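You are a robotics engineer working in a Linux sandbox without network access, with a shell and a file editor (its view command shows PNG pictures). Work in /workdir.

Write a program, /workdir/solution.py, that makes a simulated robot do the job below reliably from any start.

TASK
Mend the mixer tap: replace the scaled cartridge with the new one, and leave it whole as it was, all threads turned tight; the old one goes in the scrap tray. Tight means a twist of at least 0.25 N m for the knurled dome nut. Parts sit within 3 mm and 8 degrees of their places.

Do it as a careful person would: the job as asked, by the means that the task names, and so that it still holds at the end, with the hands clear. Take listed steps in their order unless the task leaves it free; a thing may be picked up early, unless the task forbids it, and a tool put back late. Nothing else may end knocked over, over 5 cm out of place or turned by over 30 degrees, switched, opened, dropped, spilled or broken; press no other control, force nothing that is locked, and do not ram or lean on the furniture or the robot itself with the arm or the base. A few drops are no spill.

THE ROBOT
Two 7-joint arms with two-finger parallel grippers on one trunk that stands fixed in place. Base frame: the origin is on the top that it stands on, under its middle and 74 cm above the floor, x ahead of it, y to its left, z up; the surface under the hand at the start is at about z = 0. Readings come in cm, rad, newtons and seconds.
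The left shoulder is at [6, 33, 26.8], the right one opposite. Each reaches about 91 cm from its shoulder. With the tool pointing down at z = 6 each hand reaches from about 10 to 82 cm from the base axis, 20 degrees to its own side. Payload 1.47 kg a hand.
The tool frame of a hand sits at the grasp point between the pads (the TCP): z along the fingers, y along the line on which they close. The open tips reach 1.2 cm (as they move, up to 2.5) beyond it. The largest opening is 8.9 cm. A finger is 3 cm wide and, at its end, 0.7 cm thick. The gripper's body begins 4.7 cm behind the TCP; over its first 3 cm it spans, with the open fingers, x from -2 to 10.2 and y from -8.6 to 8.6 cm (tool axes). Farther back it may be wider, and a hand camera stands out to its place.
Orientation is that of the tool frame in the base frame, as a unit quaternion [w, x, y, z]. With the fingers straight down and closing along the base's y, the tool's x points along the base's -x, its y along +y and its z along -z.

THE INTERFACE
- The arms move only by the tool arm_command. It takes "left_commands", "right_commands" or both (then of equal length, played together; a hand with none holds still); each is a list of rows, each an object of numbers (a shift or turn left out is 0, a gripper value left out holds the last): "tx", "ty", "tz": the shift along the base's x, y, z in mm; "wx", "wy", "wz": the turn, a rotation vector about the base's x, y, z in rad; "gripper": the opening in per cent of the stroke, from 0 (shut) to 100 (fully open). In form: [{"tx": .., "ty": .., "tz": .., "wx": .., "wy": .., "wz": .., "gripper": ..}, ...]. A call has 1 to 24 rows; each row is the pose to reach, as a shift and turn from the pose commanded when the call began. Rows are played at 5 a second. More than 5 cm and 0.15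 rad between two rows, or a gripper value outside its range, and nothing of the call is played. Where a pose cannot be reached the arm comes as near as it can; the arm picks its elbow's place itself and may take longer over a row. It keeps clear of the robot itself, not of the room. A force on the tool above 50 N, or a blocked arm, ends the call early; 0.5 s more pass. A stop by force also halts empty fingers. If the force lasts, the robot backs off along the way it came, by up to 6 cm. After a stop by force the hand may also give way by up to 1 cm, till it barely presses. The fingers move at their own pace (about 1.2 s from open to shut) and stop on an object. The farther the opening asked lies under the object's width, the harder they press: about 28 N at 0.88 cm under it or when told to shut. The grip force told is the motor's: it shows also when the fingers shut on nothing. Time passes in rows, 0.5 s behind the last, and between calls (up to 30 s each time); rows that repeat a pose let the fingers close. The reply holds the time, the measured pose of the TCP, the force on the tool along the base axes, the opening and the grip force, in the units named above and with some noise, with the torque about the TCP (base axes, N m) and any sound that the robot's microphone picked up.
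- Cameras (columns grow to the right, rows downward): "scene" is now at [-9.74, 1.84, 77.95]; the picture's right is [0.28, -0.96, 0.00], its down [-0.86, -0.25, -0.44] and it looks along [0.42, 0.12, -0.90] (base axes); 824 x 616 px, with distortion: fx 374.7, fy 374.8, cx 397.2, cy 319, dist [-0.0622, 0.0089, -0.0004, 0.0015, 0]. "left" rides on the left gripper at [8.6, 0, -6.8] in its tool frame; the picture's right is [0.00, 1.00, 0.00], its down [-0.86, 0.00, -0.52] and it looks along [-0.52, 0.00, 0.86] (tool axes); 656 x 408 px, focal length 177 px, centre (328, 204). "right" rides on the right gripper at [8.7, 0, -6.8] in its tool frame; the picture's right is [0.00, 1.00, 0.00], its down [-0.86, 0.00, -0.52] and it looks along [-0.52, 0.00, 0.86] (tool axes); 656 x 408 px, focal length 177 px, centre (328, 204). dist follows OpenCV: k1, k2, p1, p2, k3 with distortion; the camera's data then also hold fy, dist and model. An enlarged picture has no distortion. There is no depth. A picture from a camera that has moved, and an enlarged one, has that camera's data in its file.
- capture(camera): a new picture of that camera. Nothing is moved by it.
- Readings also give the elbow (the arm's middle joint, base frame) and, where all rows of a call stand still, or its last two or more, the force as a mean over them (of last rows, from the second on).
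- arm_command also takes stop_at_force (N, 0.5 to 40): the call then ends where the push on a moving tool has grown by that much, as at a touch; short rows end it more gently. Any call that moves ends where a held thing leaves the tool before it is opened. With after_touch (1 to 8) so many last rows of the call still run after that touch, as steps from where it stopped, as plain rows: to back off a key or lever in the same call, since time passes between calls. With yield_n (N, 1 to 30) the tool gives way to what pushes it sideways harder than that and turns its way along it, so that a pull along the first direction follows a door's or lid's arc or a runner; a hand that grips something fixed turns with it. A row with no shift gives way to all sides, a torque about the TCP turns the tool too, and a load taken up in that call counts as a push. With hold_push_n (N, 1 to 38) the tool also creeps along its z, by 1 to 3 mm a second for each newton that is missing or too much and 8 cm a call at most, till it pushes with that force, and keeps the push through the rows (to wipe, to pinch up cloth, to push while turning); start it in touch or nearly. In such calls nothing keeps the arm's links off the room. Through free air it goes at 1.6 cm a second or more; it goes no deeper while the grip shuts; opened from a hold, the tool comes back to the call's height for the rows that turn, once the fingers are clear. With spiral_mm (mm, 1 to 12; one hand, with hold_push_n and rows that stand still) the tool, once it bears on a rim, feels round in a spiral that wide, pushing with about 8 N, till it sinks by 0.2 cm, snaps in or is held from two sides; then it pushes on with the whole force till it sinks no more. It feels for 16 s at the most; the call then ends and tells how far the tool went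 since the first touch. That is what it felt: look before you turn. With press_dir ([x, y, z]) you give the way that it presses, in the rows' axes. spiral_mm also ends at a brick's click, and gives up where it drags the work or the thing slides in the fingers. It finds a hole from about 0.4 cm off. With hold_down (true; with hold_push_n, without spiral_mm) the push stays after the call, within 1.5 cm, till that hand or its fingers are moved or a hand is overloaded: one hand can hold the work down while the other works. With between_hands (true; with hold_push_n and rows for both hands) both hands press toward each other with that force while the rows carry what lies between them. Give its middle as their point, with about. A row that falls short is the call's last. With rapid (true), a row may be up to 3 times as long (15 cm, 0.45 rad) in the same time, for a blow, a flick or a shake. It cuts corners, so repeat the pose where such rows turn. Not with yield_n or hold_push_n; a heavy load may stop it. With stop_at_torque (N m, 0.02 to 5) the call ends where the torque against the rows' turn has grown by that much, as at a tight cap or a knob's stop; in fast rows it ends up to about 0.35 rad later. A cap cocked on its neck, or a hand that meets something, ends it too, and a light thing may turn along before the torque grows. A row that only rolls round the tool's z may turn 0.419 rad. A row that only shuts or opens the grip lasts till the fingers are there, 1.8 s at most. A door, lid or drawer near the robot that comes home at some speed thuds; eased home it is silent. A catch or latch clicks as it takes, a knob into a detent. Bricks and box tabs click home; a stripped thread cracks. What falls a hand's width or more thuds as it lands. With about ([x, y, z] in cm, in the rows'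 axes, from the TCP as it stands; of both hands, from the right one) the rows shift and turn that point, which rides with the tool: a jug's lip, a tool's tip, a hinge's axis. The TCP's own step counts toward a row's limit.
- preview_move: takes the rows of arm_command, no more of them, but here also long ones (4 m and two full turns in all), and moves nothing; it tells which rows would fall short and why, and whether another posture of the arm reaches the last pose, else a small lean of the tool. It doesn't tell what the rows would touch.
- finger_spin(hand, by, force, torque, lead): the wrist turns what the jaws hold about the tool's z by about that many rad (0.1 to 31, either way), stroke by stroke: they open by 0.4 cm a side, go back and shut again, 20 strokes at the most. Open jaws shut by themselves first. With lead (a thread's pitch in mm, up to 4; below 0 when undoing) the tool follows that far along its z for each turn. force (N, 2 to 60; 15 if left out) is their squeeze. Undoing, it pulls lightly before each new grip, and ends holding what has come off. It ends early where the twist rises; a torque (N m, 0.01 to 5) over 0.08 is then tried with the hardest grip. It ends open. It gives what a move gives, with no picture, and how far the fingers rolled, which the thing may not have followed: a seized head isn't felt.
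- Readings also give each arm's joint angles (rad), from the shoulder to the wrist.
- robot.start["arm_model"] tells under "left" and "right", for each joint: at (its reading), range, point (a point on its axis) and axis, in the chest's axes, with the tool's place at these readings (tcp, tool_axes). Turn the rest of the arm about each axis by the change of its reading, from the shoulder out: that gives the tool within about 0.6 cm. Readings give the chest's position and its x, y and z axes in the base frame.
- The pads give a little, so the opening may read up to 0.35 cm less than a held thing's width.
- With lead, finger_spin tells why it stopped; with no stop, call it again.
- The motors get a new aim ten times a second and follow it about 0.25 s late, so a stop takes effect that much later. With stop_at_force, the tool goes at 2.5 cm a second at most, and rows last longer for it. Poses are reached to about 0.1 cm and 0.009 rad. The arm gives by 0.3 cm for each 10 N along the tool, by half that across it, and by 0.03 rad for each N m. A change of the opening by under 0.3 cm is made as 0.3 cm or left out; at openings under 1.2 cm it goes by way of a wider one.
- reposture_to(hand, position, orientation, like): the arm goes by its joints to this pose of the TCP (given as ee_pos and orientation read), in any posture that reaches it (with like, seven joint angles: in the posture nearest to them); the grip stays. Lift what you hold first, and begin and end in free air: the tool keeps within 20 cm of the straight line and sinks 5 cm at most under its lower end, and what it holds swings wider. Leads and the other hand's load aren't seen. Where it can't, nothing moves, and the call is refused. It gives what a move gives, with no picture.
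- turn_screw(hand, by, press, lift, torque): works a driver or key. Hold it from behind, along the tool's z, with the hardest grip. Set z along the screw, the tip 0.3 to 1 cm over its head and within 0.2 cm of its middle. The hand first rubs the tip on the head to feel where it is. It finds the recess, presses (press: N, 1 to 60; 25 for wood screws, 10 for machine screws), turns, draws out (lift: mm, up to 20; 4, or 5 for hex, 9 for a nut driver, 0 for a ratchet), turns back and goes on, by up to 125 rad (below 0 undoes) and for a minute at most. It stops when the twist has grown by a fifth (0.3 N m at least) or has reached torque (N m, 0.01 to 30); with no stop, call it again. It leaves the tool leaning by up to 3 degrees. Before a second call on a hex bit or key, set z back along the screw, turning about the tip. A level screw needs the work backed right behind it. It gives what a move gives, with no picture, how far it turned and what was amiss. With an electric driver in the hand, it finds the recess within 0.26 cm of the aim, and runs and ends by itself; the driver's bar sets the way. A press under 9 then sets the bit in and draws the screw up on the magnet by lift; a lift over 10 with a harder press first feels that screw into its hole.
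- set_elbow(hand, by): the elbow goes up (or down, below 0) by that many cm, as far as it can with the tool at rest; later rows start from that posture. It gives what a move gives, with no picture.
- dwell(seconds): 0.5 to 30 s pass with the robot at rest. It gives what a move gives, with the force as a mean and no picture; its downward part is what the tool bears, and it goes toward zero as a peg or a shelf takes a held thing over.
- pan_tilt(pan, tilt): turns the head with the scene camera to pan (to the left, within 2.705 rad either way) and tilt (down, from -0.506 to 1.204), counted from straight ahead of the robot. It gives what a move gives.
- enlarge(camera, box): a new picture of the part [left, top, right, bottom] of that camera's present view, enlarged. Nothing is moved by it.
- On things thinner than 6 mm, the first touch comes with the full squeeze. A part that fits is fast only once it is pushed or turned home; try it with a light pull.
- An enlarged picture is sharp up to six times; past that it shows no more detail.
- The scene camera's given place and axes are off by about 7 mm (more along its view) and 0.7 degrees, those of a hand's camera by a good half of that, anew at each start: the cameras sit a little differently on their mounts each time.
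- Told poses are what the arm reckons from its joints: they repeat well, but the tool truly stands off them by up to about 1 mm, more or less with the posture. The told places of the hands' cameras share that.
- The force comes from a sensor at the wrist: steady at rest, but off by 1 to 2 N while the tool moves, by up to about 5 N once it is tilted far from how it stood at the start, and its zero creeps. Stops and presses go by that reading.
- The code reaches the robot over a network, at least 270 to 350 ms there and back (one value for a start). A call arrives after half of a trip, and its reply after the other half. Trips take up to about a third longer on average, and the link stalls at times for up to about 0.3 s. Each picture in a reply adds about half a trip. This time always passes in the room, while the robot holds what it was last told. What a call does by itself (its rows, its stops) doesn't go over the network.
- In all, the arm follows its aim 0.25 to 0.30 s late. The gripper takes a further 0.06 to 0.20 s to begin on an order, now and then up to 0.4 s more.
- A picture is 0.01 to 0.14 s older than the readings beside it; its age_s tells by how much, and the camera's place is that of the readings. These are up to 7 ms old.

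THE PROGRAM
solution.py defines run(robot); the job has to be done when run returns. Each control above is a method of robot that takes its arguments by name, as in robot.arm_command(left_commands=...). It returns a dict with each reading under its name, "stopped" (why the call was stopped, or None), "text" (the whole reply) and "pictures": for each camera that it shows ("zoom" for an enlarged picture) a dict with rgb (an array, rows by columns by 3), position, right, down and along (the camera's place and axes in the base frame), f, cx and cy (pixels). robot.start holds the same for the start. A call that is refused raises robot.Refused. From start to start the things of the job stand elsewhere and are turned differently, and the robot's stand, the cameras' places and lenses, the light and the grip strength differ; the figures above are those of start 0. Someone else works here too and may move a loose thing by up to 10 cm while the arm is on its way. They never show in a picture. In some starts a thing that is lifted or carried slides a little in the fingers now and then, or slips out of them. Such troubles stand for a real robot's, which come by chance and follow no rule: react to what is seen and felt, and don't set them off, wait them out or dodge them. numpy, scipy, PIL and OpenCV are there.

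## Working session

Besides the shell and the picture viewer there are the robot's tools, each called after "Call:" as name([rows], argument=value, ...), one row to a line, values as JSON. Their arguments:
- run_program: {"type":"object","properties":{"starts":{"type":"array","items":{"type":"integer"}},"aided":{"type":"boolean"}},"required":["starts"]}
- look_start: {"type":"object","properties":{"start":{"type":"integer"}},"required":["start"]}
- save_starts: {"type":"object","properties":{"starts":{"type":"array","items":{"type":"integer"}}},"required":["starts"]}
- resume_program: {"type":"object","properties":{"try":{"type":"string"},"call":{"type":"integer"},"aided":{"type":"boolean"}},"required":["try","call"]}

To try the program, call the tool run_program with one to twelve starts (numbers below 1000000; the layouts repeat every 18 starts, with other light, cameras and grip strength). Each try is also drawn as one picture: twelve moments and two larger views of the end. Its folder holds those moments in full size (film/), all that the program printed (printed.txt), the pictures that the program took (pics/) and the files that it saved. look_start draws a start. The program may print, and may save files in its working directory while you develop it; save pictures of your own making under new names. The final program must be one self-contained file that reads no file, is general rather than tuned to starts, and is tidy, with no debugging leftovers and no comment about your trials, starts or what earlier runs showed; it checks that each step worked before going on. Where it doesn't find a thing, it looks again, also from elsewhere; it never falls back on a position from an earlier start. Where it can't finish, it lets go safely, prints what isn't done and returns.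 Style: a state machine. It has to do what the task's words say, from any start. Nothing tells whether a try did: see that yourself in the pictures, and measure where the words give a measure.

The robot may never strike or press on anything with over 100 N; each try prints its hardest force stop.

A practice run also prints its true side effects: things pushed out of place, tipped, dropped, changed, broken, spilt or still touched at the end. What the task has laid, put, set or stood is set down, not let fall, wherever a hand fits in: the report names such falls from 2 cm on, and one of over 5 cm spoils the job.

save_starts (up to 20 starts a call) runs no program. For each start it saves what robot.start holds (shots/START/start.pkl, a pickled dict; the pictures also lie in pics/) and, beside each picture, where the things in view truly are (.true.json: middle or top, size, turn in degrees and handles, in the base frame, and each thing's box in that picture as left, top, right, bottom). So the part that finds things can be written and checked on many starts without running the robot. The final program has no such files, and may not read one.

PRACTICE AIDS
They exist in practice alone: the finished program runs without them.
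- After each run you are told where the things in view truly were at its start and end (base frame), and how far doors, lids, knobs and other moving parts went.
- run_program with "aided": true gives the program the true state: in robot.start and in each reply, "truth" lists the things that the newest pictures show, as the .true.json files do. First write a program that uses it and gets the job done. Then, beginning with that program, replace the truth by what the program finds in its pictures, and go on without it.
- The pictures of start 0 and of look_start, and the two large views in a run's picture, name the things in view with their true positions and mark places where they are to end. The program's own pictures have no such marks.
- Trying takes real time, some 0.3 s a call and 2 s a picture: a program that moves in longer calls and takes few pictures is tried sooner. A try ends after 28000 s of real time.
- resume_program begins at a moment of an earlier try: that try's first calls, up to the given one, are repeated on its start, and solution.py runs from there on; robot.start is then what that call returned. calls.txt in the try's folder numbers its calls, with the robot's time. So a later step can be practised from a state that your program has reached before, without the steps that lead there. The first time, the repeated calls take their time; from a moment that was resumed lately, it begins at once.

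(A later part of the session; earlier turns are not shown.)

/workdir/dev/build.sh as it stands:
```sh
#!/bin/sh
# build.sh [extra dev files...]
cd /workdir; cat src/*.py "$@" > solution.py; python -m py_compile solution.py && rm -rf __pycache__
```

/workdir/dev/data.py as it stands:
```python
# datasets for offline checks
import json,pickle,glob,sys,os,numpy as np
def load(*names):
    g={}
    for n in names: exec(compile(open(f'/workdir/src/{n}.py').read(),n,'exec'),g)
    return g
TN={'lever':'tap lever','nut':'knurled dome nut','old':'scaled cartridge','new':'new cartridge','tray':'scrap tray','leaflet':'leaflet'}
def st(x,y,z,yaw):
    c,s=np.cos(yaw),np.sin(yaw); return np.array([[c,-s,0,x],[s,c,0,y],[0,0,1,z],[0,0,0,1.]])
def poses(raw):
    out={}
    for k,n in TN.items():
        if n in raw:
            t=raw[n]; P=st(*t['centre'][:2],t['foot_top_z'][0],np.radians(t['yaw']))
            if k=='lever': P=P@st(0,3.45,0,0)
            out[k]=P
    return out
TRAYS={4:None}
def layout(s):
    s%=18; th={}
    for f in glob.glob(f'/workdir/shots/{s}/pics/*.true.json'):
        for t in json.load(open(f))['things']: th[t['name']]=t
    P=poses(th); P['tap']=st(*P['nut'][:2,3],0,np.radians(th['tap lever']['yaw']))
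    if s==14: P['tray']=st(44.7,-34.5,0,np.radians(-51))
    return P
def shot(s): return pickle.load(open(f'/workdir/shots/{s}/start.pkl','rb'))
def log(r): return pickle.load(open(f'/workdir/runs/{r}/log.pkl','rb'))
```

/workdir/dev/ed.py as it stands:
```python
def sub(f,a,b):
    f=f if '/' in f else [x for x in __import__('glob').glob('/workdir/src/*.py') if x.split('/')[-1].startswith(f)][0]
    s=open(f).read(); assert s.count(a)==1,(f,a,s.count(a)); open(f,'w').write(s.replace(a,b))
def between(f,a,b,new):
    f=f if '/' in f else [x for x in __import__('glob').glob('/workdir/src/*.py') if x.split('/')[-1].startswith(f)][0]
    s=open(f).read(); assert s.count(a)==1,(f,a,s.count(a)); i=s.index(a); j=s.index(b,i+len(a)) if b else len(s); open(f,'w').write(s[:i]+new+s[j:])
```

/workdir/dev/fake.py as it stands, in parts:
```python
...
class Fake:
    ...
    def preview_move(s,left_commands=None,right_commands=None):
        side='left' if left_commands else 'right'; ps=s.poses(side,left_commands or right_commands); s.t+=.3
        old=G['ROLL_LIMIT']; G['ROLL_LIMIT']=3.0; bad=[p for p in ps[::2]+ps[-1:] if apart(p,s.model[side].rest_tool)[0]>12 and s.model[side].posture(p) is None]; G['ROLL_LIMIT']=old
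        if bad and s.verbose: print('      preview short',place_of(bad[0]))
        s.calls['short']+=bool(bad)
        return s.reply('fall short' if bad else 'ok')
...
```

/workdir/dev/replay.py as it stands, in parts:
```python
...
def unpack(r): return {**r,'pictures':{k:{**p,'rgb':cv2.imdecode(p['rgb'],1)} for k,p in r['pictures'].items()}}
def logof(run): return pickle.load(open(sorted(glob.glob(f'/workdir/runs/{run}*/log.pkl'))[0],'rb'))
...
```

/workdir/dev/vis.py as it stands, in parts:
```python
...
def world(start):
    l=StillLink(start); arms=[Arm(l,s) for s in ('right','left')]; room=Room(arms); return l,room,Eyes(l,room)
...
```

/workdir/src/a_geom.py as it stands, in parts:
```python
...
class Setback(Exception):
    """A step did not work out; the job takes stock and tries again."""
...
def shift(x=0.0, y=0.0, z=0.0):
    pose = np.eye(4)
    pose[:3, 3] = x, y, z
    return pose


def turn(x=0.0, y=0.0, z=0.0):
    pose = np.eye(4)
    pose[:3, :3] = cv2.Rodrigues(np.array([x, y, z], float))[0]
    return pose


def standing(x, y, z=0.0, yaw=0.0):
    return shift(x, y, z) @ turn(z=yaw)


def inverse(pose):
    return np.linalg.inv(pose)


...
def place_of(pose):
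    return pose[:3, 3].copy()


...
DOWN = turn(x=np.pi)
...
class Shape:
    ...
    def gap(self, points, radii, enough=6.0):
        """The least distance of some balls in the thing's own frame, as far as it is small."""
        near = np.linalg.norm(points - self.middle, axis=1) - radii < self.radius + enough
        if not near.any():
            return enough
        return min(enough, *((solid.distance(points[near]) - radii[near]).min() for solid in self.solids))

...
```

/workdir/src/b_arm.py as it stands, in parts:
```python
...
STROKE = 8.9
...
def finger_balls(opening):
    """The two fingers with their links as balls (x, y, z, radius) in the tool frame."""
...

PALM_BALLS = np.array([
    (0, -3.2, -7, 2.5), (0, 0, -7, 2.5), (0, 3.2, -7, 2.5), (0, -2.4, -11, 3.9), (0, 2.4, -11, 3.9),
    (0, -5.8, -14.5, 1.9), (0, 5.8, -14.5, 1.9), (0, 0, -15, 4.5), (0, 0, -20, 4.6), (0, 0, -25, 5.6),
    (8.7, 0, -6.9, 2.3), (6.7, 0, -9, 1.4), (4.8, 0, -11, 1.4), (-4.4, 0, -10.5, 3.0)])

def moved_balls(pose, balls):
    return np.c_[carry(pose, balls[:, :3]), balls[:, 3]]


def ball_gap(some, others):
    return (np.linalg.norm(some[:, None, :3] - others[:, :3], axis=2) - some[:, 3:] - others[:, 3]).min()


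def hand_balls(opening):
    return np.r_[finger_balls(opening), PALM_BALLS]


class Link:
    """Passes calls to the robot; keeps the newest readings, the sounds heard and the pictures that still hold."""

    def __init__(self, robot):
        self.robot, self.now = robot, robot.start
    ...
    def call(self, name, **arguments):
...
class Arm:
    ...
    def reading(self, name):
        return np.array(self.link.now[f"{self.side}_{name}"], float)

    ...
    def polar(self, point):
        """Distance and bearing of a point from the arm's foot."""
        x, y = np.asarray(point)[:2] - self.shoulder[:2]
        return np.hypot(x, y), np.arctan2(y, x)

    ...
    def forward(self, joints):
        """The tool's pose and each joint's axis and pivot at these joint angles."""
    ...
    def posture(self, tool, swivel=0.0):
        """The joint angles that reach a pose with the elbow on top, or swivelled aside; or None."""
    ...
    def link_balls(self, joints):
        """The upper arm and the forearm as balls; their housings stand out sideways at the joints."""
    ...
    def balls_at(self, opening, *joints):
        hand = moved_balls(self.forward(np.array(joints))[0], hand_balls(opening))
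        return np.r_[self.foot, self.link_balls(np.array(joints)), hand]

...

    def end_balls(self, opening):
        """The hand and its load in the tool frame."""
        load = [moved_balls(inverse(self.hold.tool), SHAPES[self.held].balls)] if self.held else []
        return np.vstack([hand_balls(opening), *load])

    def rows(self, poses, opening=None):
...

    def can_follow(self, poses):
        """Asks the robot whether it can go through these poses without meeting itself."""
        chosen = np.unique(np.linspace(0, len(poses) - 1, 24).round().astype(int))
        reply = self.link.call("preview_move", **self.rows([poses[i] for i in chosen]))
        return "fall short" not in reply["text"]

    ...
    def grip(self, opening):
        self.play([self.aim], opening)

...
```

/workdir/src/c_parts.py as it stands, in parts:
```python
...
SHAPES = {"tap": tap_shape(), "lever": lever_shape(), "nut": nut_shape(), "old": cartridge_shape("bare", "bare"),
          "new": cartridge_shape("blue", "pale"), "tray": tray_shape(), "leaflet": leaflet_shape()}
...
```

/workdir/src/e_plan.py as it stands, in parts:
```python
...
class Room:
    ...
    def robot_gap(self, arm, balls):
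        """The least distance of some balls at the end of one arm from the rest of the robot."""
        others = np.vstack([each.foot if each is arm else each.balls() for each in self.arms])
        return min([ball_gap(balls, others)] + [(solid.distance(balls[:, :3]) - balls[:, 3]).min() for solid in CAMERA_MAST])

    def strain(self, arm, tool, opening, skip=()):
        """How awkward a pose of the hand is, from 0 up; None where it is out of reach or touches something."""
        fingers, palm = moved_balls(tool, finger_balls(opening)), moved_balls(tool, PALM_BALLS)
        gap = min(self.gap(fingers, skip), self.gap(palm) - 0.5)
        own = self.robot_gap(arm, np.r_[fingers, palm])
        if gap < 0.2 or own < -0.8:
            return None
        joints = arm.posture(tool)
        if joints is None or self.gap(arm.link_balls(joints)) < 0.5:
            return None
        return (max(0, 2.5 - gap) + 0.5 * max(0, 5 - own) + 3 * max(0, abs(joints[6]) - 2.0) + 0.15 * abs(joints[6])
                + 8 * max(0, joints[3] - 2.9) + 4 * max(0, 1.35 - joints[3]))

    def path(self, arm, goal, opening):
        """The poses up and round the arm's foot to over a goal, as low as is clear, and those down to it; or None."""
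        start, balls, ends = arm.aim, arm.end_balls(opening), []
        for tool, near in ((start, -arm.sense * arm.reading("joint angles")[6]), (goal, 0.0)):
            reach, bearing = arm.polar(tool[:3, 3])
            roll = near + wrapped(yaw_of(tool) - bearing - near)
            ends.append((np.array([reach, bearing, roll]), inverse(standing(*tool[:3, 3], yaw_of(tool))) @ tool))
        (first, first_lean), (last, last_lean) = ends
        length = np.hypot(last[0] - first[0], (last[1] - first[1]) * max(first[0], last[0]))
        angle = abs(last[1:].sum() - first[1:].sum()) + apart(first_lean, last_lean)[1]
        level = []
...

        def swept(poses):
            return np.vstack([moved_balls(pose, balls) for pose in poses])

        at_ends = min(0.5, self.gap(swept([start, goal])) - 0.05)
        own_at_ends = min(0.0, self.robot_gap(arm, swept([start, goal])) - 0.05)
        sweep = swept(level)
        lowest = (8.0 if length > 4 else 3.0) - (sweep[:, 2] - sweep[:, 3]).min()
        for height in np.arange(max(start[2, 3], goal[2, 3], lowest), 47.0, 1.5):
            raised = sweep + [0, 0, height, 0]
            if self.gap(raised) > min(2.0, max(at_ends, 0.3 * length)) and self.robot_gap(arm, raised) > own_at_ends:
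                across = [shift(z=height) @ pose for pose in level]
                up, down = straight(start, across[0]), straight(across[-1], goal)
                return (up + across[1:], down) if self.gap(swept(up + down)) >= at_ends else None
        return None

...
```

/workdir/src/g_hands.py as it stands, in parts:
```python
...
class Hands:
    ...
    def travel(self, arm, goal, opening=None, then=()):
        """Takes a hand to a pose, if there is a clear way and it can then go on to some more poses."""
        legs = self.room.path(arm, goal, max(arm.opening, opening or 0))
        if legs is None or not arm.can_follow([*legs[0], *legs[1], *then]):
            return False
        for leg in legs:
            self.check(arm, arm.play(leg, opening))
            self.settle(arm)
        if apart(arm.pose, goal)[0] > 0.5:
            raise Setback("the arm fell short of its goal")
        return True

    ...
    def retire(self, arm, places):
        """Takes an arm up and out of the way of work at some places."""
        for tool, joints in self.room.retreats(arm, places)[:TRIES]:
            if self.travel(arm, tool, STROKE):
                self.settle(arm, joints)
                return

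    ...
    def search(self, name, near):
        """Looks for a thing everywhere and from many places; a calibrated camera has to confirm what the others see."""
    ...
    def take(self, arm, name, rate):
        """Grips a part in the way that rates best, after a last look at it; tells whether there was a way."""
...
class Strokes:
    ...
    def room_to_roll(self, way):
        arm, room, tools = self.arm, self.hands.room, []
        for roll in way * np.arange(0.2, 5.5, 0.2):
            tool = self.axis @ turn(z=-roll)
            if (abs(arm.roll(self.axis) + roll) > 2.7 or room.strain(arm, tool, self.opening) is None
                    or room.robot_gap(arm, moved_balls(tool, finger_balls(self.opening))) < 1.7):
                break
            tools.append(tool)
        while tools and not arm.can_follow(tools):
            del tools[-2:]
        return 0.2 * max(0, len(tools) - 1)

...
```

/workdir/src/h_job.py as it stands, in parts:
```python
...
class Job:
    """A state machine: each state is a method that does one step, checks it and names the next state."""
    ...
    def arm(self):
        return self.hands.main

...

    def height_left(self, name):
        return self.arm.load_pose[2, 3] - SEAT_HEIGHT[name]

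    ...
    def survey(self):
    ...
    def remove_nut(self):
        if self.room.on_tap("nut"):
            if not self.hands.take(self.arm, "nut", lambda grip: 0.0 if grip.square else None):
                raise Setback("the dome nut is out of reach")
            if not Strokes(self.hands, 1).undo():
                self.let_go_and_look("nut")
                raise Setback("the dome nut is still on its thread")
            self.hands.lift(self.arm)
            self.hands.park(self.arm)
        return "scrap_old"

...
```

```bash
cd /workdir/dev; cat > t3.py <<'E'
from vis import *
import replay
L=replay.logof('023_start0'); l,room,eyes=world(replay.unpack(L[0][2]))
R,Lf=room.arms
print(Lf.sense,R.sense,Lf.limits.T, Lf.reading('joint angles'))
for b in (30,60,90,120):
  for reach in (26,36):
    tool = standing(*Lf.shoulder[:2], 38, np.radians(b)) @ shift(x=reach) @ DOWN
    for sw in (-2.4,-1.8,-1.2,-.6,0,.6,1.2,1.8):
        j=Lf.posture(tool,sw)
        if j is not None:
            bl=Lf.link_balls(j); d=bl[1,:2]-Lf.shoulder[:2]
            print(b,reach,sw,j,'housing',np.degrees(np.arctan2(d[1],d[0])).round(),'elbow',Lf.forward(j)[2][3],'gap',(np.linalg.norm(bl[1:,:2]-[18,25],axis=1)-5.8).min().round(1))
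E
python t3.py
```

```text
-1.0 1.0 [[-3.05 -2.02 -3.05 -0.05 -3.05 -1.66 -3.05]
 [ 3.05  2.06  3.05  3.16  3.05  3.11  3.05]] [-0.91 -0.73  0.36  2.24  0.24  1.59  2.52]
30 26 -0.6 [ 0.84 -1.11 -0.6   2.15 -0.58  1.95  0.83] housing -138.0 elbow [-7.99 53.02 43.79] gap 12.0
30 26 0 [-0.52 -0.71  0.    2.21  0.    1.64 -0.  ] housing -60.0 elbow [-7.15 25.4  52.38] gap 2.6
30 26 0.6 [-1.89 -1.1   0.6   2.15  0.58  1.95 -0.83] housing 18.0 elbow [16.35 10.89 43.81] gap -1.8
30 36 -2.4 [ 1.54  0.6  -2.4   1.96  0.39  1.64 -0.4 ] housing -178.0 elbow [ 9.93 19.84 53.18] gap -1.0
30 36 -0.6 [ 0.3  -0.5  -0.6   1.97 -0.27  1.59  0.28] housing -107.0 elbow [-2.79 38.82 54.61] gap 8.4
30 36 0 [-0.52 -0.38  0.    1.98  0.    1.54 -0.  ] housing -60.0 elbow [ 0.75 29.96 55.92] gap 2.6
30 36 0.6 [-1.35 -0.5   0.6   1.97  0.27  1.59 -0.28] housing -13.0 elbow [ 6.65 22.48 54.61] gap 0.4
60 26 -0.6 [ 0.32 -1.11 -0.6   2.15 -0.58  1.95  0.83] housing -108.0 elbow [-16.13  43.34  43.79] gap 8.6
60 26 0 [-1.05 -0.71  0.    2.21  0.    1.64 -0.  ] housing -30.0 elbow [-1.59 19.84 52.38] gap 1.2
60 26 0.6 [-2.41 -1.1   0.6   2.15  0.58  1.95 -0.83] housing 48.0 elbow [26.01 19.03 43.81] gap -3.3
60 36 -2.4 [ 1.02  0.6  -2.4   1.96  0.39  1.64 -0.4 ] housing -148.0 elbow [15.98 23.57 53.18] gap -3.9
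60 36 -0.6 [-0.22 -0.5  -0.6   1.97 -0.27  1.59  0.28] housing -77.0 elbow [-4.53 33.65 54.61] gap 4.6
60 36 0 [-1.05 -0.38  0.    1.98  0.    1.54 -0.  ] housing -30.0 elbow [ 2.96 27.74 55.92] gap 1.2
60 36 0.6 [-1.87 -0.5   0.6   1.97  0.27  1.59 -0.28] housing 17.0 elbow [11.82 24.22 54.61] gap -0.5
90 26 -0.6 [-0.21 -1.11 -0.6   2.15 -0.58  1.95  0.83] housing -78.0 elbow [-18.35  30.89  43.79] gap 4.7
90 26 0 [-1.57 -0.71  0.    2.21  0.    1.64 -0.  ] housing 0.0 elbow [ 6.   17.82 52.38] gap -0.3
90 26 0.6 [-2.93 -1.1   0.6   2.15  0.58  1.95 -0.83] housing 78.0 elbow [30.31 30.91 43.81] gap 1.5
90 36 -2.4 [ 0.49  0.6  -2.4   1.96  0.39  1.64 -0.4 ] housing -118.0 elbow [19.35 29.83 53.18] gap -4.4
90 36 -0.6 [-0.75 -0.5  -0.6   1.97 -0.27  1.59  0.28] housing -47.0 elbow [-3.45 28.3  54.61] gap 1.5
90 36 0 [-1.57 -0.38  0.    1.98  0.    1.54 -0.  ] housing 0.0 elbow [ 5.99 26.93 55.92] gap 1.1
90 36 0.6 [-2.4  -0.5   0.6   1.97  0.27  1.59 -0.28] housing 47.0 elbow [15.42 28.31 54.61] gap -2.9
120 26 -0.6 [-0.73 -1.11 -0.6   2.15 -0.58  1.95  0.83] housing -48.0 elbow [-14.04  19.01  43.79] gap 1.6
120 26 0 [-2.1  -0.71  0.    2.21  0.    1.64 -0.  ] housing 30.0 elbow [13.58 19.85 52.38] gap 0.0
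120 36 -2.4 [-0.03  0.6  -2.4   1.96  0.39  1.64 -0.4 ] housing -88.0 elbow [19.14 36.93 53.18] gap 1.2
120 36 -0.6 [-1.27 -0.5  -0.6   1.97 -0.27  1.59  0.28] housing -17.0 elbow [ 0.16 24.21 54.61] gap 1.0
120 36 0 [-2.09 -0.38  0.    1.98  0.    1.54 -0.  ] housing 30.0 elbow [ 9.02 27.75 55.92] gap 1.3
120 36 0.6 [-2.92 -0.5   0.6   1.97  0.27  1.59 -0.28] housing 77.0 elbow [16.5  33.65 54.61] gap -0.6
```

```bash
cd /workdir/dev; cat > x20.py <<'E'

import re
def main(robot):
    job = Job(robot); job.survey(); hands, room = job.hands, job.room; R, L = room.arms; hands.main = R
    work = [place_of(room.poses[name]) for name in ("tap", "tap", "tap", "tray", "new")]
    hands.retire(L, work)
    OUT = {}
    zs = [24, 22, 20, 18, 16.6, 15, 13.6, 12.2]
    def probe(tag, openings):
        for w in openings:
            R.grip(w)
            table = []
            for roll in np.radians(np.arange(-150, 151, 15)):
                b = R.polar([18.1, 25, 0])[1]
                poses = [standing(20.5, 23.4, 34, b + roll) @ DOWN] + [standing(18.1, 25, z, b + roll) @ DOWN for z in zs]
                row = []
                for p in poses[1:]:
                    far = shift(5, -3.4, 0) @ p
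                    t = robot.preview_move(**R.rows([shift(5, -3.4, 0) @ poses[0], far, p]))['text']
                    m = re.search(r'row ([0-9, ]+) \(row (\d): the arm would meet ([a-z\' ]+); short by ([0-9.]+) cm', t)
                    row.append(0.0 if 'fall short' not in t else float(m.group(4)) if m and m.group(2) == '3' else -1)
                table.append(row)
            OUT[tag, w] = np.array(table)
            print(tag, w, L.reading('joint angles')); print(np.array(table).T)
    hands.travel(R, standing(25.5, 20, 34, R.polar([18.1, 25, 0])[1]) @ DOWN, STROKE)
    probe('A', (2.8, 5.3, 6.4, 7.05))
    for tag, j in (('B', [0.84, -1.11, -0.6, 2.15, -0.58, 1.95, 0.83]), ('C', [1.3, -1.11, -1.2, 2.0, -0.9, 1.6, 0.83])):
        T = L.forward(np.array(j))[0]; print(tag, place_of(T))
        try:
            r = job.link.call('reposture_to', hand='left', position=T[:3, 3].tolist(), orientation=np.roll(Rotation.from_matrix(T[:3, :3]).as_quat(), 1).tolist(), like=j)
            probe(tag, (5.3, 7.05))
        except Setback as e: print(e)
    pickle.dump(OUT, open('probe.pkl', 'wb'))
E
cd ..; dev/build.sh dev/hooks.py dev/x20.py; cd dev; python - <<'E'
from vis import *
import replay
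L=replay.logof('023_start0'); l,room,eyes=world(replay.unpack(L[0][2]))
R,Lf=room.arms
for j in ([0.84, -1.11, -0.6, 2.15, -0.58, 1.95, 0.83],[1.3, -1.11, -1.2, 2.0, -0.9, 1.6, 0.83]):
    print(Lf.forward(np.array(j))[0], Lf.link_balls(np.array(j))[:,:3])
E
```

```text
[[ 0.86  0.5   0.01 28.59]
 [ 0.5  -0.86  0.   46.04]
 [ 0.01  0.   -1.   37.96]
 [ 0.    0.    0.    1.  ]] [[ 5.99 32.99 26.77]
 [ 0.41 27.98 26.77]
 [-4.48 34.18 30.68]
 [-3.38 40.45 32.63]
 [-6.27 46.67 35.89]
 [-9.78 50.58 38.49]
 [-8.47 52.34 44.19]
 [-5.12 57.88 40.4 ]
 [ 0.65 58.28 46.08]
 [ 6.19 58.31 52.01]
 [ 3.51 53.88 55.05]
 [ 9.4  52.02 57.55]
 [15.3  50.17 60.05]
 [21.19 48.31 62.55]
 [19.55 43.06 62.54]]
[[ 0.86  0.52  0.05 46.51]
 [ 0.52 -0.85 -0.12 50.82]
 [-0.02  0.12 -0.99 25.63]
 [ 0.    0.    0.    1.  ]] [[ 5.99 32.99 26.77]
 [-1.24 30.98 26.77]
 [-2.86 38.7  30.68]
 [ 0.9  43.84 32.63]
 [ 1.08 50.69 35.89]
 [-0.33 55.75 38.49]
 [ 3.68 58.28 42.34]
 [ 5.47 62.   36.08]
 [12.95 63.24 38.95]
 [20.3  64.24 42.24]
 [18.87 61.26 47.25]
 [25.24 59.44 47.99]
 [31.62 57.61 48.72]
 [37.99 55.79 49.45]
 [36.42 50.54 49.98]]
```

Call:
run_program(starts=[0], aided=true)

```text
start 0: the program ran to its end; ended at 486 s after 1372 calls; force stops 1, the hardest at 68 N; side effects: mixer leaflet is still touched; picture: runs/024_start0/film.png
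truly, at the start (base frame, cm): new cartridge middle [13.0, 10.1, 3.3], turned 11.0 degrees; knurled dome nut middle [18.0, 25.0, 10.9], turned 0.0 degrees; tap lever middle [18.0, 21.5, 14.1], turned 0.0 degrees; scrap top [18.9, -10.4, 0.4], turned -65.0 degrees; leaflet middle [39.6, 37.4, 13.3], turned -75.0 degrees; scrap tray middle [18.9, -10.4, 1.5], turned -65.0 degrees
truly, at the end (base frame, cm): new cartridge middle [13.0, 10.1, 3.3], turned 11.0 degrees; knurled dome nut middle [18.0, 25.0, 10.9], turned 0.0 degrees; tap lever middle [18.0, 21.5, 14.1], turned 0.0 degrees; scrap top [18.9, -10.4, 0.4], turned -65.0 degrees; leaflet middle [39.8, 37.3, 13.3], turned -74.0 degrees
  0.  0.  0.  0.  0.  1.9 3.3 3.1 1.3 0.  0.  0.  0. ]
 [0.  0.  0.  0.  0.  0.  0.  0.  0.  0.  0.  0.  0.  1.  2.6 2.6 1.6 0.  0.  0.  0. ]
 [0.  0.  0.  0.  0.  0.  0.  0.  0.  0.  0.  0.  0.  1.6 3.1 3.1 2.1 0.  0.  0.  0. ]]
C 7.05 [ 1.23 -1.06 -1.13  2.   -0.81  1.65  0.81]
[[0.  0.  0.  0.  0.  0.  0.  0.  0.8 0.8 0.  0.  0.  0.8 1.6 1.6 0.  0.  0.  0.  0.6]
 [0.  0.  0.  0.  0.  0.  0.  0.5 1.4 1.4 0.  0.  0.  2.  3.  3.  1.6 0.  0.  0.5 1.4]
 [0.  0.  0.  0.  0.  0.  0.  0.5 1.4 1.4 0.  0.  0.  2.9 4.  4.  2.4 0.  0.  0.5 1.4]
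 [0.  0.  0.  0.  0.  0.  0.  0.  0.8 0.6 0.  0.  0.  3.1 4.3 4.3 2.8 0.  0.  0.  0.6]
 [0.  0.  0.  0.  0.  0.  0.  0.  0.  0.  0.  0.  0.  2.9 4.  4.  2.4 0.  0.  0.  0. ]
 [0.  0.  0.  0.  0.  0.  0.  0.  0.4 0.4 0.  0.  0.  1.9 3.3 3.1 1.3 0.  0.  0.  0. ]
 [0.  0.  0.  0.  0.  0.  0.  0.  0.5 0.6 0.  0.  0.  1.  2.6 2.6 1.6 0.  0.  0.  0.4]
 [0.  0.  0.  0.  0.  0.  0.  0.  0.4 0.5 0.  0.  0.  1.6 3.1 3.1 2.1 0.  0.  0.  0.4]]
[29 t431] END cpu 13
```

```bash
cd /workdir; python - <<'E'
import pickle,numpy as np
O=pickle.load(open('runs/024_start0/probe.pkl','rb'))
zs=[24,22,20,18,16.6,15,13.6,12.2]
for k,t in O.items():
    print(k); print('      '+''.join(f'{r:5d}' for r in range(-150,151,15)))
    for z,row in zip(zs,t.T): print(f'{z:5.1f} '+''.join('    .' if v==0 else f'{v:5.1f}' for v in row))
E
```

```text
('A', 2.8)
       -150 -135 -120 -105  -90  -75  -60  -45  -30  -15    0   15   30   45   60   75   90  105  120  135  150
 24.0     .    .    .    .    .    .    .    .    .    .    .    .    .    .    .  1.0  1.0    .    .    .    .
 22.0     .    .    .    .    .    .    .    .    .    .    .    .    .  1.3  1.5  2.4  2.4  1.5    .    .    .
 20.0     .    .    .    .    .    .    .    .    .    .    .    .    .  2.1  2.5  3.5  3.5  2.3  1.0    .    .
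 18.0     .    .    .    .    .    .    .    .    .    .    .    .    .  2.4  2.8  3.9  3.9  2.6  1.5    .    .
 16.6     .    .    .    .    .    .    .    .    .    .    .    .    .  2.1  2.5  3.8  3.7  2.4  1.3    .    .
 15.0     .    .    .    .    .    .    .    .    .    .    .    .    .  1.4  1.8  3.0  3.0  1.6  0.6    .    .
 13.6     .    .    .    .    .    .    .    .    .    .    .    .    .  1.5  2.6  2.6  1.6  0.4    .    .    .
 12.2     .    .    .    .    .    .    .    .    .    .    .    .    .  2.0  3.1  3.1  1.6    .    .    .    .
('A', 5.3)
       -150 -135 -120 -105  -90  -75  -60  -45  -30  -15    0   15   30   45   60   75   90  105  120  135  150
 24.0     .    .    .    .    .    .    .    .    .    .    .    .    .    .    .  1.0  1.0    .    .    .    .
 22.0     .    .    .    .    .    .    .    .    .    .  0.4    .    .  1.3  1.5  2.4  2.4  1.5    .    .    .
 20.0     .    .    .    .    .    .    .    .    .    .    .    .    .  2.1  2.5  3.5  3.5  2.3  1.0    .    .
 18.0     .    .    .    .    .    .    .    .    .    .    .    .    .  2.4  2.8  3.9  3.9  2.6  1.5    .    .
 16.6     .    .    .    .    .    .    .    .    .    .    .    .    .  2.1  2.5  3.8  3.7  2.4  1.3    .    .
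 15.0     .    .    .    .    .    .    .    .    .    .    .    .    .  1.4  1.8  3.0  3.0  1.6  0.6    .    .
 13.6     .    .    .    .    .    .    .    .    .    .    .    .    .  1.5  2.6  2.6  1.6  0.4    .    .    .
 12.2     .    .    .    .    .    .    .    .    .    .    .    .    .  2.0  3.1  3.1  1.6    .    .    .    .
('A', 6.4)
       -150 -135 -120 -105  -90  -75  -60  -45  -30  -15    0   15   30   45   60   75   90  105  120  135  150
 24.0     .    .    .    .    .    .    .    .    .    .    .    .    .    .    .  1.0  1.0    .    .    .    .
 22.0     .    .    .    .    .    .    .    .    .  0.6  0.8    .    .  1.3  1.5  2.4  2.4  1.5    .    .    .
 20.0     .    .    .    .    .    .    .    .    .  0.6  0.8    .    .  2.1  2.5  3.5  3.5  2.3  1.0    .    .
 18.0     .    .    .    .    .    .    .    .    .    .    .    .    .  2.4  2.8  3.9  3.9  2.6  1.5    .    .
 16.6     .    .    .    .    .    .    .    .    .    .    .    .    .  2.1  2.5  3.8  3.7  2.4  1.3    .    .
 15.0     .    .    .    .    .    .    .    .    .    .    .    .    .  1.4  1.8  3.0  3.0  1.6  0.6    .    .
 13.6     .    .    .    .    .    .    .    .    .    .    .    .    .  1.5  2.6  2.6  1.6  0.4    .    .    .
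 12.2     .    .    .    .    .    .    .    .    .    .    .    .    .  2.0  3.1  3.1  1.6    .    .    .    .
('A', 7.05)
       -150 -135 -120 -105  -90  -75  -60  -45  -30  -15    0   15   30   45   60   75   90  105  120  135  150
 24.0     .    .    .    .    .    .    .    .    .    .    .    .    .    .    .  1.0  1.0    .    .    .    .
 22.0     .    .    .    .    .    .    .    .    .  0.8  0.9    .    .  1.3  1.5  2.4  2.4  1.5    .    .    .
 20.0     .    .    .    .    .    .    .    .    .  0.9  1.0    .    .  2.1  2.5  3.5  3.5  2.3  1.0    .    .
 18.0     .    .    .    .    .    .    .    .    .    .    .    .    .  2.4  2.8  3.9  3.9  2.6  1.5    .    .
 16.6     .    .    .    .    .    .    .    .    .    .    .    .    .  2.1  2.5  3.8  3.7  2.4  1.3    .    .
 15.0     .    .    .    .    .    .    .    .  0.4    .    .    .    .  1.4  1.8  3.0  3.0  1.6  0.6    .  0.4
 13.6     .    .    .    .    .    .    .    .  0.5  0.5    .    .    .  1.5  2.6  2.6  1.6  0.4    .    .  0.5
 12.2     .    .    .    .    .    .    .    .  0.4  0.4    .    .    .  2.0  3.1  3.1  1.6    .    .    .  0.4
('B', 5.3)
       -150 -135 -120 -105  -90  -75  -60  -45  -30  -15    0   15   30   45   60   75   90  105  120  135  150
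 24.0     .    .    .    .    .    .    .    .    .    .    .    .    .  0.8  1.3  1.1    .    .    .    .    .
 22.0     .    .    .    .    .    .    .    .  0.5  0.4    .    .    .  1.9  2.5  2.5  0.6    .    .    .  0.5
 20.0     .    .    .    .    .    .    .    .    .    .    .    .    .  2.9  3.7  3.5  1.4    .    .    .    .
 18.0     .    .    .    .    .    .    .    .    .    .    .    .    .  3.1  3.9  3.8  1.6  0.4    .    .    .
 16.6     .    .    .    .    .    .    .    .    .    .    .    .    .  2.9  3.7  3.5  1.3    .    .    .    .
 15.0     .    .    .    .    .    .    .    .    .    .    .    .    .  2.0  2.8  2.6  1.0    .    .    .    .
 13.6     .    .    .    .    .    .    .    .    .    .    .    .    .  1.4  2.8  2.8  1.6    .    .    .    .
 12.2     .    .    .    .    .    .    .    .    .    .    .    .    .  1.9  3.3  3.3  2.1    .    .    .    .
('B', 7.05)
       -150 -135 -120 -105  -90  -75  -60  -45  -30  -15    0   15   30   45   60   75   90  105  120  135  150
 24.0     .    .    .    .    .    .    .    .    .    .    .    .    .  0.8  1.3  1.1    .    .    .    .    .
 22.0     .    .    .    .    .    .    .  0.4  1.0  0.8    .    .    .  1.9  2.5  2.5  0.6    .    .  0.5  1.0
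 20.0     .    .    .    .    .    .    .  0.5  1.0  0.9    .    .    .  2.9  3.7  3.5  1.4    .    .  0.5  1.0
 18.0     .    .    .    .    .    .    .    .  0.4    .    .    .    .  3.1  3.9  3.8  1.6  0.4    .    .    .
 16.6     .    .    .    .    .    .    .    .    .    .    .    .    .  2.9  3.7  3.5  1.3    .    .    .    .
 15.0     .    .    .    .    .    .    .    .  0.5  0.5    .    .    .  2.0  2.8  2.6  1.0    .    .    .  0.5
 13.6     .    .    .    .    .    .    .    .  0.6  0.6    .    .    .  1.4  2.8  2.8  1.6    .    .    .  0.6
 12.2     .    .    .    .    .    .    .    .  0.5  0.5    .    .    .  1.9  3.3  3.3  2.1    .    .    .  0.5
('C', 5.3)
       -150 -135 -120 -105  -90  -75  -60  -45  -30  -15    0   15   30   45   60   75   90  105  120  135  150
 24.0     .    .    .    .    .    .    .    .  0.5  0.4    .    .    .  0.8  1.6  1.6    .    .    .    .  0.4
 22.0     .    .    .    .    .    .    .    .  0.9  0.9    .    .    .  2.0  3.0  3.0  1.6    .    .    .  0.9
 20.0     .    .    .    .    .    .    .    .  0.8  0.6    .    .    .  2.9  4.0  4.0  2.4    .    .    .  0.6
 18.0     .    .    .    .    .    .    .    .    .    .    .    .    .  3.1  4.3  4.3  2.8    .    .    .    .
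 16.6     .    .    .    .    .    .    .    .    .    .    .    .    .  2.9  4.0  4.0  2.4    .    .    .    .
 15.0     .    .    .    .    .    .    .    .    .    .    .    .    .  1.9  3.3  3.1  1.3    .    .    .    .
 13.6     .    .    .    .    .    .    .    .    .    .    .    .    .  1.0  2.6  2.6  1.6    .    .    .    .
 12.2     .    .    .    .    .    .    .    .    .    .    .    .    .  1.6  3.1  3.1  2.1    .    .    .    .
('C', 7.05)
       -150 -135 -120 -105  -90  -75  -60  -45  -30  -15    0   15   30   45   60   75   90  105  120  135  150
 24.0     .    .    .    .    .    .    .    .  0.8  0.8    .    .    .  0.8  1.6  1.6    .    .    .    .  0.6
 22.0     .    .    .    .    .    .    .  0.5  1.4  1.4    .    .    .  2.0  3.0  3.0  1.6    .    .  0.5  1.4
 20.0     .    .    .    .    .    .    .  0.5  1.4  1.4    .    .    .  2.9  4.0  4.0  2.4    .    .  0.5  1.4
 18.0     .    .    .    .    .    .    .    .  0.8  0.6    .    .    .  3.1  4.3  4.3  2.8    .    .    .  0.6
 16.6     .    .    .    .    .    .    .    .    .    .    .    .    .  2.9  4.0  4.0  2.4    .    .    .    .
 15.0     .    .    .    .    .    .    .    .  0.4  0.4    .    .    .  1.9  3.3  3.1  1.3    .    .    .    .
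 13.6     .    .    .    .    .    .    .    .  0.5  0.6    .    .    .  1.0  2.6  2.6  1.6    .    .    .  0.4
 12.2     .    .    .    .    .    .    .    .  0.4  0.5    .    .    .  1.6  3.1  3.1  2.1    .    .    .  0.4
```

```bash
cd /workdir/dev; cat > t4.py <<'E'
from vis import *
import replay
L=replay.logof('023_start0'); l,room,eyes=world(replay.unpack(L[0][2]))
R,Lf=room.arms
O=pickle.load(open('/workdir/runs/024_start0/probe.pkl','rb'))
J={'A':[0.26,-1.075,-0.593,2.154,-0.552,1.923,0.791],'B':[0.84,-1.11,-0.6,2.15,-0.58,1.95,0.83],'C':[1.23,-1.06,-1.13,2,-0.81,1.65,0.81]}
zs=[24,22,20,18,16.6,15,13.6,12.2]; b=R.polar([18.1,25,0])[1]
D=[]
for (tag,w),t in O.items():
    other=Lf.balls_at(8.9,*J[tag])
    for i,roll in enumerate(range(-150,151,15)):
        for k,z in enumerate(zs):
            T=standing(18.1,25,z,b+np.radians(roll))@DOWN
            g=lambda B: ball_gap(moved_balls(T,B),other)
            D.append(('ABC'.index(tag),w,roll,z,t[i,k],g(finger_balls(w)),g(PALM_BALLS[:5]),g(PALM_BALLS[5:7]),g(PALM_BALLS[7:10]),g(PALM_BALLS[10:11]),g(PALM_BALLS[11:13]),g(PALM_BALLS[13:])))
D=np.array(D); free=D[:,4]==0
print('min gap among free',D[free,5:].min(0))
cam=(D[:,2]>=45)&(D[:,2]<=120)
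print('cam blocked: gap+short',np.percentile(D[cam&~free,9]+D[cam&~free,4],[0,10,50,90,100]),'gap',np.percentile(D[cam&~free,9],[0,50,90,100]))
print('finger blocked: gap+short',np.percentile(D[~cam&~free,5]+D[~cam&~free,4],[0,10,50,90,100]),'gap',np.percentile(D[~cam&~free,5],[0,50,90,100]))
for tag,w in ((0,7.05),(0,6.4)):
    s=(D[:,0]==tag)&(D[:,1]==w); print(D[s,5].reshape(21,8).T[:,4:14])
s=(D[:,0]==0)&(D[:,1]==6.4); print(D[s,9].reshape(21,8).T[:,11:])
E
python t4.py
```

```text
min gap among free [ 0.63  2.    0.62  3.76 -1.23  1.98  0.9 ]
cam blocked: gap+short [-0.71  0.14  1.    2.05  2.61] gap [-2.61 -1.6  -0.42  1.23]
finger blocked: gap+short [1.49 1.87 2.02 2.68 2.89] gap [0.66 1.48 1.99 2.08]
[[5.8  4.23 2.81 1.73 1.22 1.2  0.78 0.76 1.19 2.21]
 [5.72 4.14 2.71 1.62 1.1  1.08 0.66 0.63 1.07 2.1 ]
 [5.86 4.3  2.89 1.82 1.31 1.3  1.02 1.   1.42 2.42]
 [5.71 4.13 2.7  1.61 1.09 1.07 1.51 1.8  2.19 3.11]
 [5.79 4.22 2.8  1.72 1.21 1.19 1.63 2.57 2.92 3.79]
 [6.06 4.52 3.1  2.02 1.51 1.49 1.93 2.95 3.92 4.71]
 [6.01 4.43 3.   1.91 1.39 1.37 1.81 2.85 4.25 5.63]
 [6.08 4.51 3.09 2.01 1.5  1.48 1.92 2.94 4.33 5.9 ]]
[[5.76 4.28 2.96 1.97 1.51 1.49 1.07 1.05 1.43 2.37]
 [5.71 4.22 2.89 1.9  1.43 1.42 0.98 0.96 1.35 2.3 ]
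 [5.82 4.34 3.03 2.05 1.59 1.58 1.37 1.36 1.73 2.64]
 [5.7  4.21 2.87 1.87 1.41 1.39 1.79 2.16 2.5  3.35]
 [5.79 4.31 2.99 2.01 1.55 1.54 1.93 2.86 3.24 4.03]
 [6.06 4.57 3.25 2.26 1.8  1.78 2.18 3.11 4.23 4.96]
 [6.   4.5  3.17 2.17 1.71 1.69 2.09 3.03 4.34 5.82]
 [6.09 4.61 3.29 2.3  1.84 1.83 2.22 3.15 4.44 5.91]]
[[ 4.25  2.16  0.36 -0.79 -0.86 -1.13 -1.23 -0.2   1.55  3.61]
 [ 3.74  1.53 -0.42 -1.7  -1.78 -2.09 -2.21 -1.04  0.87  3.07]
 [ 3.54  1.3  -0.72 -2.06 -2.15 -2.48 -2.61 -1.37  0.62  2.86]
 [ 3.69  1.48 -0.49 -1.78 -1.86 -2.18 -2.3  -1.11  0.82  3.02]
 [ 3.6   1.37 -0.62 -1.95 -2.03 -1.6  -1.71 -0.62  1.21  3.34]
 [ 3.55  1.3  -0.71 -2.05 -2.13 -0.91 -0.76  0.21  1.89  3.89]
 [ 3.68  1.47 -0.5  -1.8  -1.88 -0.7   0.23  1.1   2.64  4.53]
 [ 3.91  1.68 -0.31 -1.64 -1.72 -0.51  1.33  2.1   3.51  5.28]]
```

```bash
cd /workdir/dev; python - <<'E'
from ed import *
sub('b','''def hand_balls(opening):
    return np.r_[finger_balls(opening), PALM_BALLS]
''','''def hand_balls(opening):
    return np.r_[finger_balls(opening), PALM_BALLS]


def guard_balls(opening):
    """The hand with the margins that the robot keeps between it and the rest of itself."""
    return np.r_[finger_balls(opening) + [0, 0, 0, 2.0], PALM_BALLS - [0, 0, 0, 0.8], [CAMERA_BALL + [0, 0, 0, 1.25]]]
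''')
sub('b','''PALM_BALLS = np.array([
    (0, -3.2, -7, 2.5), (0, 0, -7, 2.5), (0, 3.2, -7, 2.5), (0, -2.4, -11, 3.9), (0, 2.4, -11, 3.9),
    (0, -5.8, -14.5, 1.9), (0, 5.8, -14.5, 1.9), (0, 0, -15, 4.5), (0, 0, -20, 4.6), (0, 0, -25, 5.6),
    (8.7, 0, -6.9, 2.3), (6.7,''','''CAMERA_BALL = np.array([8.7, 0, -6.9, 2.3])
PALM_BALLS = np.array([
    (0, -3.2, -7, 2.5), (0, 0, -7, 2.5), (0, 3.2, -7, 2.5), (0, -2.4, -11, 3.9), (0, 2.4, -11, 3.9),
    (0, -5.8, -14.5, 1.9), (0, 5.8, -14.5, 1.9), (0, 0, -15, 4.5), (0, 0, -20, 4.6), (0, 0, -25, 5.6),
    CAMERA_BALL, (6.7,''')
sub('b','''    def can_follow(self, poses):''','''    def can_follow(self, poses, opening=None):''')
sub('b','''self.rows([poses[i] for i in chosen]))''','''self.rows([poses[i] for i in chosen], opening))''')
sub('e','''        own = self.robot_gap(arm, np.r_[fingers, palm])
        if gap < 0.2 or own < -0.8:''','''        own = self.robot_gap(arm, moved_balls(tool, guard_balls(opening)))
        if gap < 0.2 or own < 0:''')
sub('e','''0.5 * max(0, 5 - own)''','''0.5 * max(0, 4 - own)''')
sub('e','''        def swept(poses):
            return np.vstack([moved_balls(pose, balls) for pose in poses])

        at_ends = min(0.5, self.gap(swept([start, goal])) - 0.05)
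        own_at_ends = min(0.0, self.robot_gap(arm, swept([start, goal])) - 0.05)
        sweep = swept(level)
''','''        def swept(poses, balls=arm.end_balls(opening)):
            return np.vstack([moved_balls(pose, balls) for pose in poses])

        guard = np.r_[guard_balls(opening), arm.load_balls()]
        at_ends = min(0.5, self.gap(swept([start, goal])) - 0.05)
        own_at_ends = min(0.0, self.robot_gap(arm, swept([start, goal], guard)) - 0.05)
        sweep, guard_sweep = swept(level), swept(level, guard)
''')
sub('e','''start, balls, ends = arm.aim, arm.end_balls(opening), []''','''start, ends = arm.aim, []''')
sub('e','''            raised = sweep + [0, 0, height, 0]
            if self.gap(raised) > min(2.0, max(at_ends, 0.3 * length)) and self.robot_gap(arm, raised) > own_at_ends:
''','''            if (self.gap(sweep + [0, 0, height, 0]) > min(2.0, max(at_ends, 0.3 * length))
                    and self.robot_gap(arm, guard_sweep + [0, 0, height, 0]) > own_at_ends):
''')
sub('b','''    def end_balls(self, opening):
        """The hand and its load in the tool frame."""
        load = [moved_balls(inverse(self.hold.tool), SHAPES[self.held].balls)] if self.held else []
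        return np.vstack([hand_balls(opening), *load])
''','''    def load_balls(self):
        return moved_balls(inverse(self.hold.tool), SHAPES[self.held].balls) if self.held else np.zeros((0, 4))

    def end_balls(self, opening):
        """The hand and its load in the tool frame."""
        return np.r_[hand_balls(opening), self.load_balls()]
''')
sub('g','''arm.can_follow([*legs[0], *legs[1], *then])''','''arm.can_follow([*legs[0], *legs[1], *then], opening)''')
sub('g','''            if (abs(arm.roll(self.axis) + roll) > 2.7 or room.strain(arm, tool, self.opening) is None
                    or room.robot_gap(arm, moved_balls(tool, finger_balls(self.opening))) < 1.7):
''','''            if abs(arm.roll(self.axis) + roll) > 2.7 or room.strain(arm, tool, self.opening) is None:
''')
sub('g','''not arm.can_follow(tools):''','''not arm.can_follow(tools, self.opening):''')
sub('h','''    def height_left(self''','''    def take_nut_to_turn(self):
        """Grips the nut on the tap where the hand has room to roll both ways."""
        def rate(grip):
            tools = [self.room.poses["nut"] @ grip.tool @ turn(z=roll) for roll in (-0.8, -0.4, 0.4, 0.8)]
            return sum(3 for tool in tools if self.room.strain(self.arm, tool, grip.width + 1.1, ["nut"]) is None)

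        if not self.hands.take(self.arm, "nut", lambda grip: rate(grip) if grip.square else None):
            raise Setback("the dome nut is out of reach")

    def height_left(self''')
s=open('/workdir/src/h_job.py').read()
s=s.replace('''            if not self.hands.take(self.arm, "nut", lambda grip: 0.0 if grip.square else None):
                raise Setback("the dome nut is out of reach")
''','''            self.take_nut_to_turn()
''').replace('''        if not self.hands.take(self.arm, "nut", lambda grip: 0.0 if grip.square else None):
            raise Setback("the dome nut is out of reach")
''','''        self.take_nut_to_turn()
''')
open('/workdir/src/h_job.py','w').write(s)
E
cd ..; dev/build.sh dev/hooks.py; cd dev; nproc; cat fake.py | head -120
```

```text
2
# kinematic stand-in for the robot: checks planning and job logic offline (vision = truth)
import sys,time,copy,traceback; sys.path.insert(0,'/workdir/dev')
import vis; from vis import *
G=Job.run.__globals__
class Fake:
    class Refused(Exception): pass
    def __init__(s,n,verbose=False):
        s.start=shot(n); s.now={k:v for k,v in s.start.items()}; l=StillLink(s.start); s.model={a:Arm(l,a) for a in('left','right')}
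        s.cmd={a:m.pose for a,m in s.model.items()}; s.t=0; s.calls=Counter(); s.verbose=verbose
        lay=layout(n); s.true={k:lay[k] for k in('tap','tray','new','leaflet') if k in lay}
        if 'tray' not in s.true: s.true['tray']={4:standing(25,3,0,.3),9:standing(40,-45,0,.3),15:standing(20,0,0,.3)}[n%18]
        for k in('old','nut','lever'): s.true[k]=s.true['tap']@shift(z=SEAT_HEIGHT[k])
        s.true['whole']=s.true['tap']; s.mingap=99
    def reply(s,text='',stopped=None): return {**s.now,'t':s.t,'text':text,'stopped':stopped,'pictures':{}}
    def poses(s,side,rows):
        out=[]
        for r in rows:
            P=turn(r['wx'],r['wy'],r['wz'])@s.cmd[side]; P[:3,3]=s.cmd[side][:3,3]+np.array([r['tx'],r['ty'],r['tz']])/10; out.append(P)
        return out
    def set(s,side,P):
        s.cmd[side]=P; s.now[side+'_ee_pos']=list(P[:3,3]); s.now[side+'_orientation']=list(np.roll(Rotation.from_matrix(P[:3,:3]).as_quat(),1))
        j=s.model[side].posture(P)
        if j is not None: s.now[side+'_joint angles']=list(j)
    def arm_command(s,left_commands=None,right_commands=None,**o):
        side='left' if left_commands else 'right'; rows=left_commands or right_commands; ps=s.poses(side,rows); s.t+=.2*len(rows)+.8
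        for a,b in zip([s.cmd[side]]+ps,ps):
            d,an=apart(a,b)
            if d>5 or an>(.419 if abs(a[2,2]-b[2,2])<1e-3 and d<.1 else .15): raise s.Refused(f'row too long {d:.1f} {an:.2f}')
        s.set(side,ps[-1])
        if 'gripper' in rows[-1]: s.now[side+'_grip_width']=rows[-1]['gripper']*STROKE/100 or s.width
        return s.reply()
    def preview_move(s,left_commands=None,right_commands=None):
        side='left' if left_commands else 'right'; ps=s.poses(side,left_commands or right_commands); s.t+=.3
        old=G['ROLL_LIMIT']; G['ROLL_LIMIT']=3.0; bad=[p for p in ps[::2]+ps[-1:] if apart(p,s.model[side].rest_tool)[0]>12 and s.model[side].posture(p) is None]; G['ROLL_LIMIT']=old
        if bad and s.verbose: print('      preview short',place_of(bad[0]))
        s.calls['short']+=bool(bad)
        return s.reply('fall short' if bad else 'ok')
    def reposture_to(s,hand,like,**k): s.t+=1; s.now[hand+'_joint angles']=like; return s.reply()
    def dwell(s,seconds): return s.reply()
    def pan_tilt(s,**k): return s.reply()
def install(job,fake,events):
    room,eyes,hands=job.room,job.eyes,job.hands; true=fake.true
    def sighting(name,guess):
        P=true[name]
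        if guess is not None: P=min((P@turn(z=a) for a in ALIKE_TURNS.get(name,[0])),key=lambda e:apart(e,guess)[1])
        return Sighting(.9,P)
    eyes.wide=lambda c:View(fake.start['pictures'][c]); eyes.close_up=lambda *a:None
    eyes.examine=lambda n,c,g:sighting(n,g) if apart(true[n],g)[0]<4 else Sighting(0,g); eyes.seek=lambda n,g,d:sighting(n,g)
    eyes.shows_mat=lambda *a:True; eyes.measure_load=lambda a:True
    eyes.calibrate=lambda side,sh,shots:(eyes.calibrated.add(side),fake.calls.update(shots=len(shots)),true['tap'])[2]
    close_on=hands.close_on
    def close(arm,name,grip):
        fake.width=grip.width; close_on(arm,name,grip); fake.width=0
        if fake.verbose: print(f'   {fake.t:.0f} {arm.side} takes {name} at',place_of(true[name]),'tilt',round(np.degrees(tilt_of(true[name]))),'lean',round(np.degrees(lean_of(arm.pose))),'roll',round(arm.roll(arm.pose),1),'w',grip.width)
    hands.close_on=close
    def feel(arm,goal,force,step=.3):
        down=arm.held and goal[2,3]<arm.aim[2,3]-.5
        arm.line(shift(z=1.0)@goal if down else goal,step); return bool(down) or force==3
    hands.feel=feel; hands.press=lambda arm,enough:job.link.sounds.append('heard: snap')
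    def und(s): fake.calls[f'range{s.way} {s.last-s.first:.1f}']=round(s.arm.roll(s.axis),1); s.roll(s.last,.4); fake.width=5.25; s.grip_anew(); fake.width=0; return .5
    G['Strokes'].undo=G['Strokes'].tighten=und
    release=hands.release
    def rel(arm):
        n=arm.held; P=arm.load_pose
        if not room.over_tap(P):
            t=np.degrees(tilt_of(P)); m=carry(P,SHAPES[n].middle); z=room.ground([m],n)[0,2]
            if t<35: Q=turn(z=yaw_of(P))
            elif n=='lever': Q=min(TOPPLED[n],key=lambda r:apart(r,P)[1])
            else: Q=level_stance(n,P)
            P=shift(*m[:2],z)@SHAPES[n].grounded(Q@shift(*-np.zeros(3)))
        true[n]=P; release(arm); fake.calls['puts']+=1
        if fake.verbose: print(f'   {fake.t:.0f} puts {n} at',place_of(P),'tilt',round(np.degrees(tilt_of(arm.aim@inverse(np.eye(4))))),round(np.degrees(tilt_of(P))))
    hands.release=rel
    for state,f in events.items():
        def wrap(state=state,f=f,old=getattr(job,state),done=[]):
            if not done: done.append(1); f(job,fake)
            return old()
        setattr(job,state,wrap)
def play(n,events={},verbose=False):
    fake=Fake(n,verbose); fake.width=0; job=Job(fake); install(job,fake,events); t0=time.time(); out=[]
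    G['print']=lambda *a:(out.append(' '.join(map(str,a))),verbose and print(*a))
    try: job.run()
    except Exception: out.append(traceback.format_exc()[-900:])
    print(n,job.arm.side,'idle',place_of(job.room.other(job.arm).pose),job.room.other(job.arm).reading('joint angles')[:3],f'sim {fake.t:.0f}s cpu {time.time()-t0:.0f}s',dict(fake.calls),out[:3],out[3:][-1:],flush=True)
    return job,fake
if __name__=='__main__':
    for n in map(int,sys.argv[1:]): play(n,verbose=len(sys.argv)<4)
```

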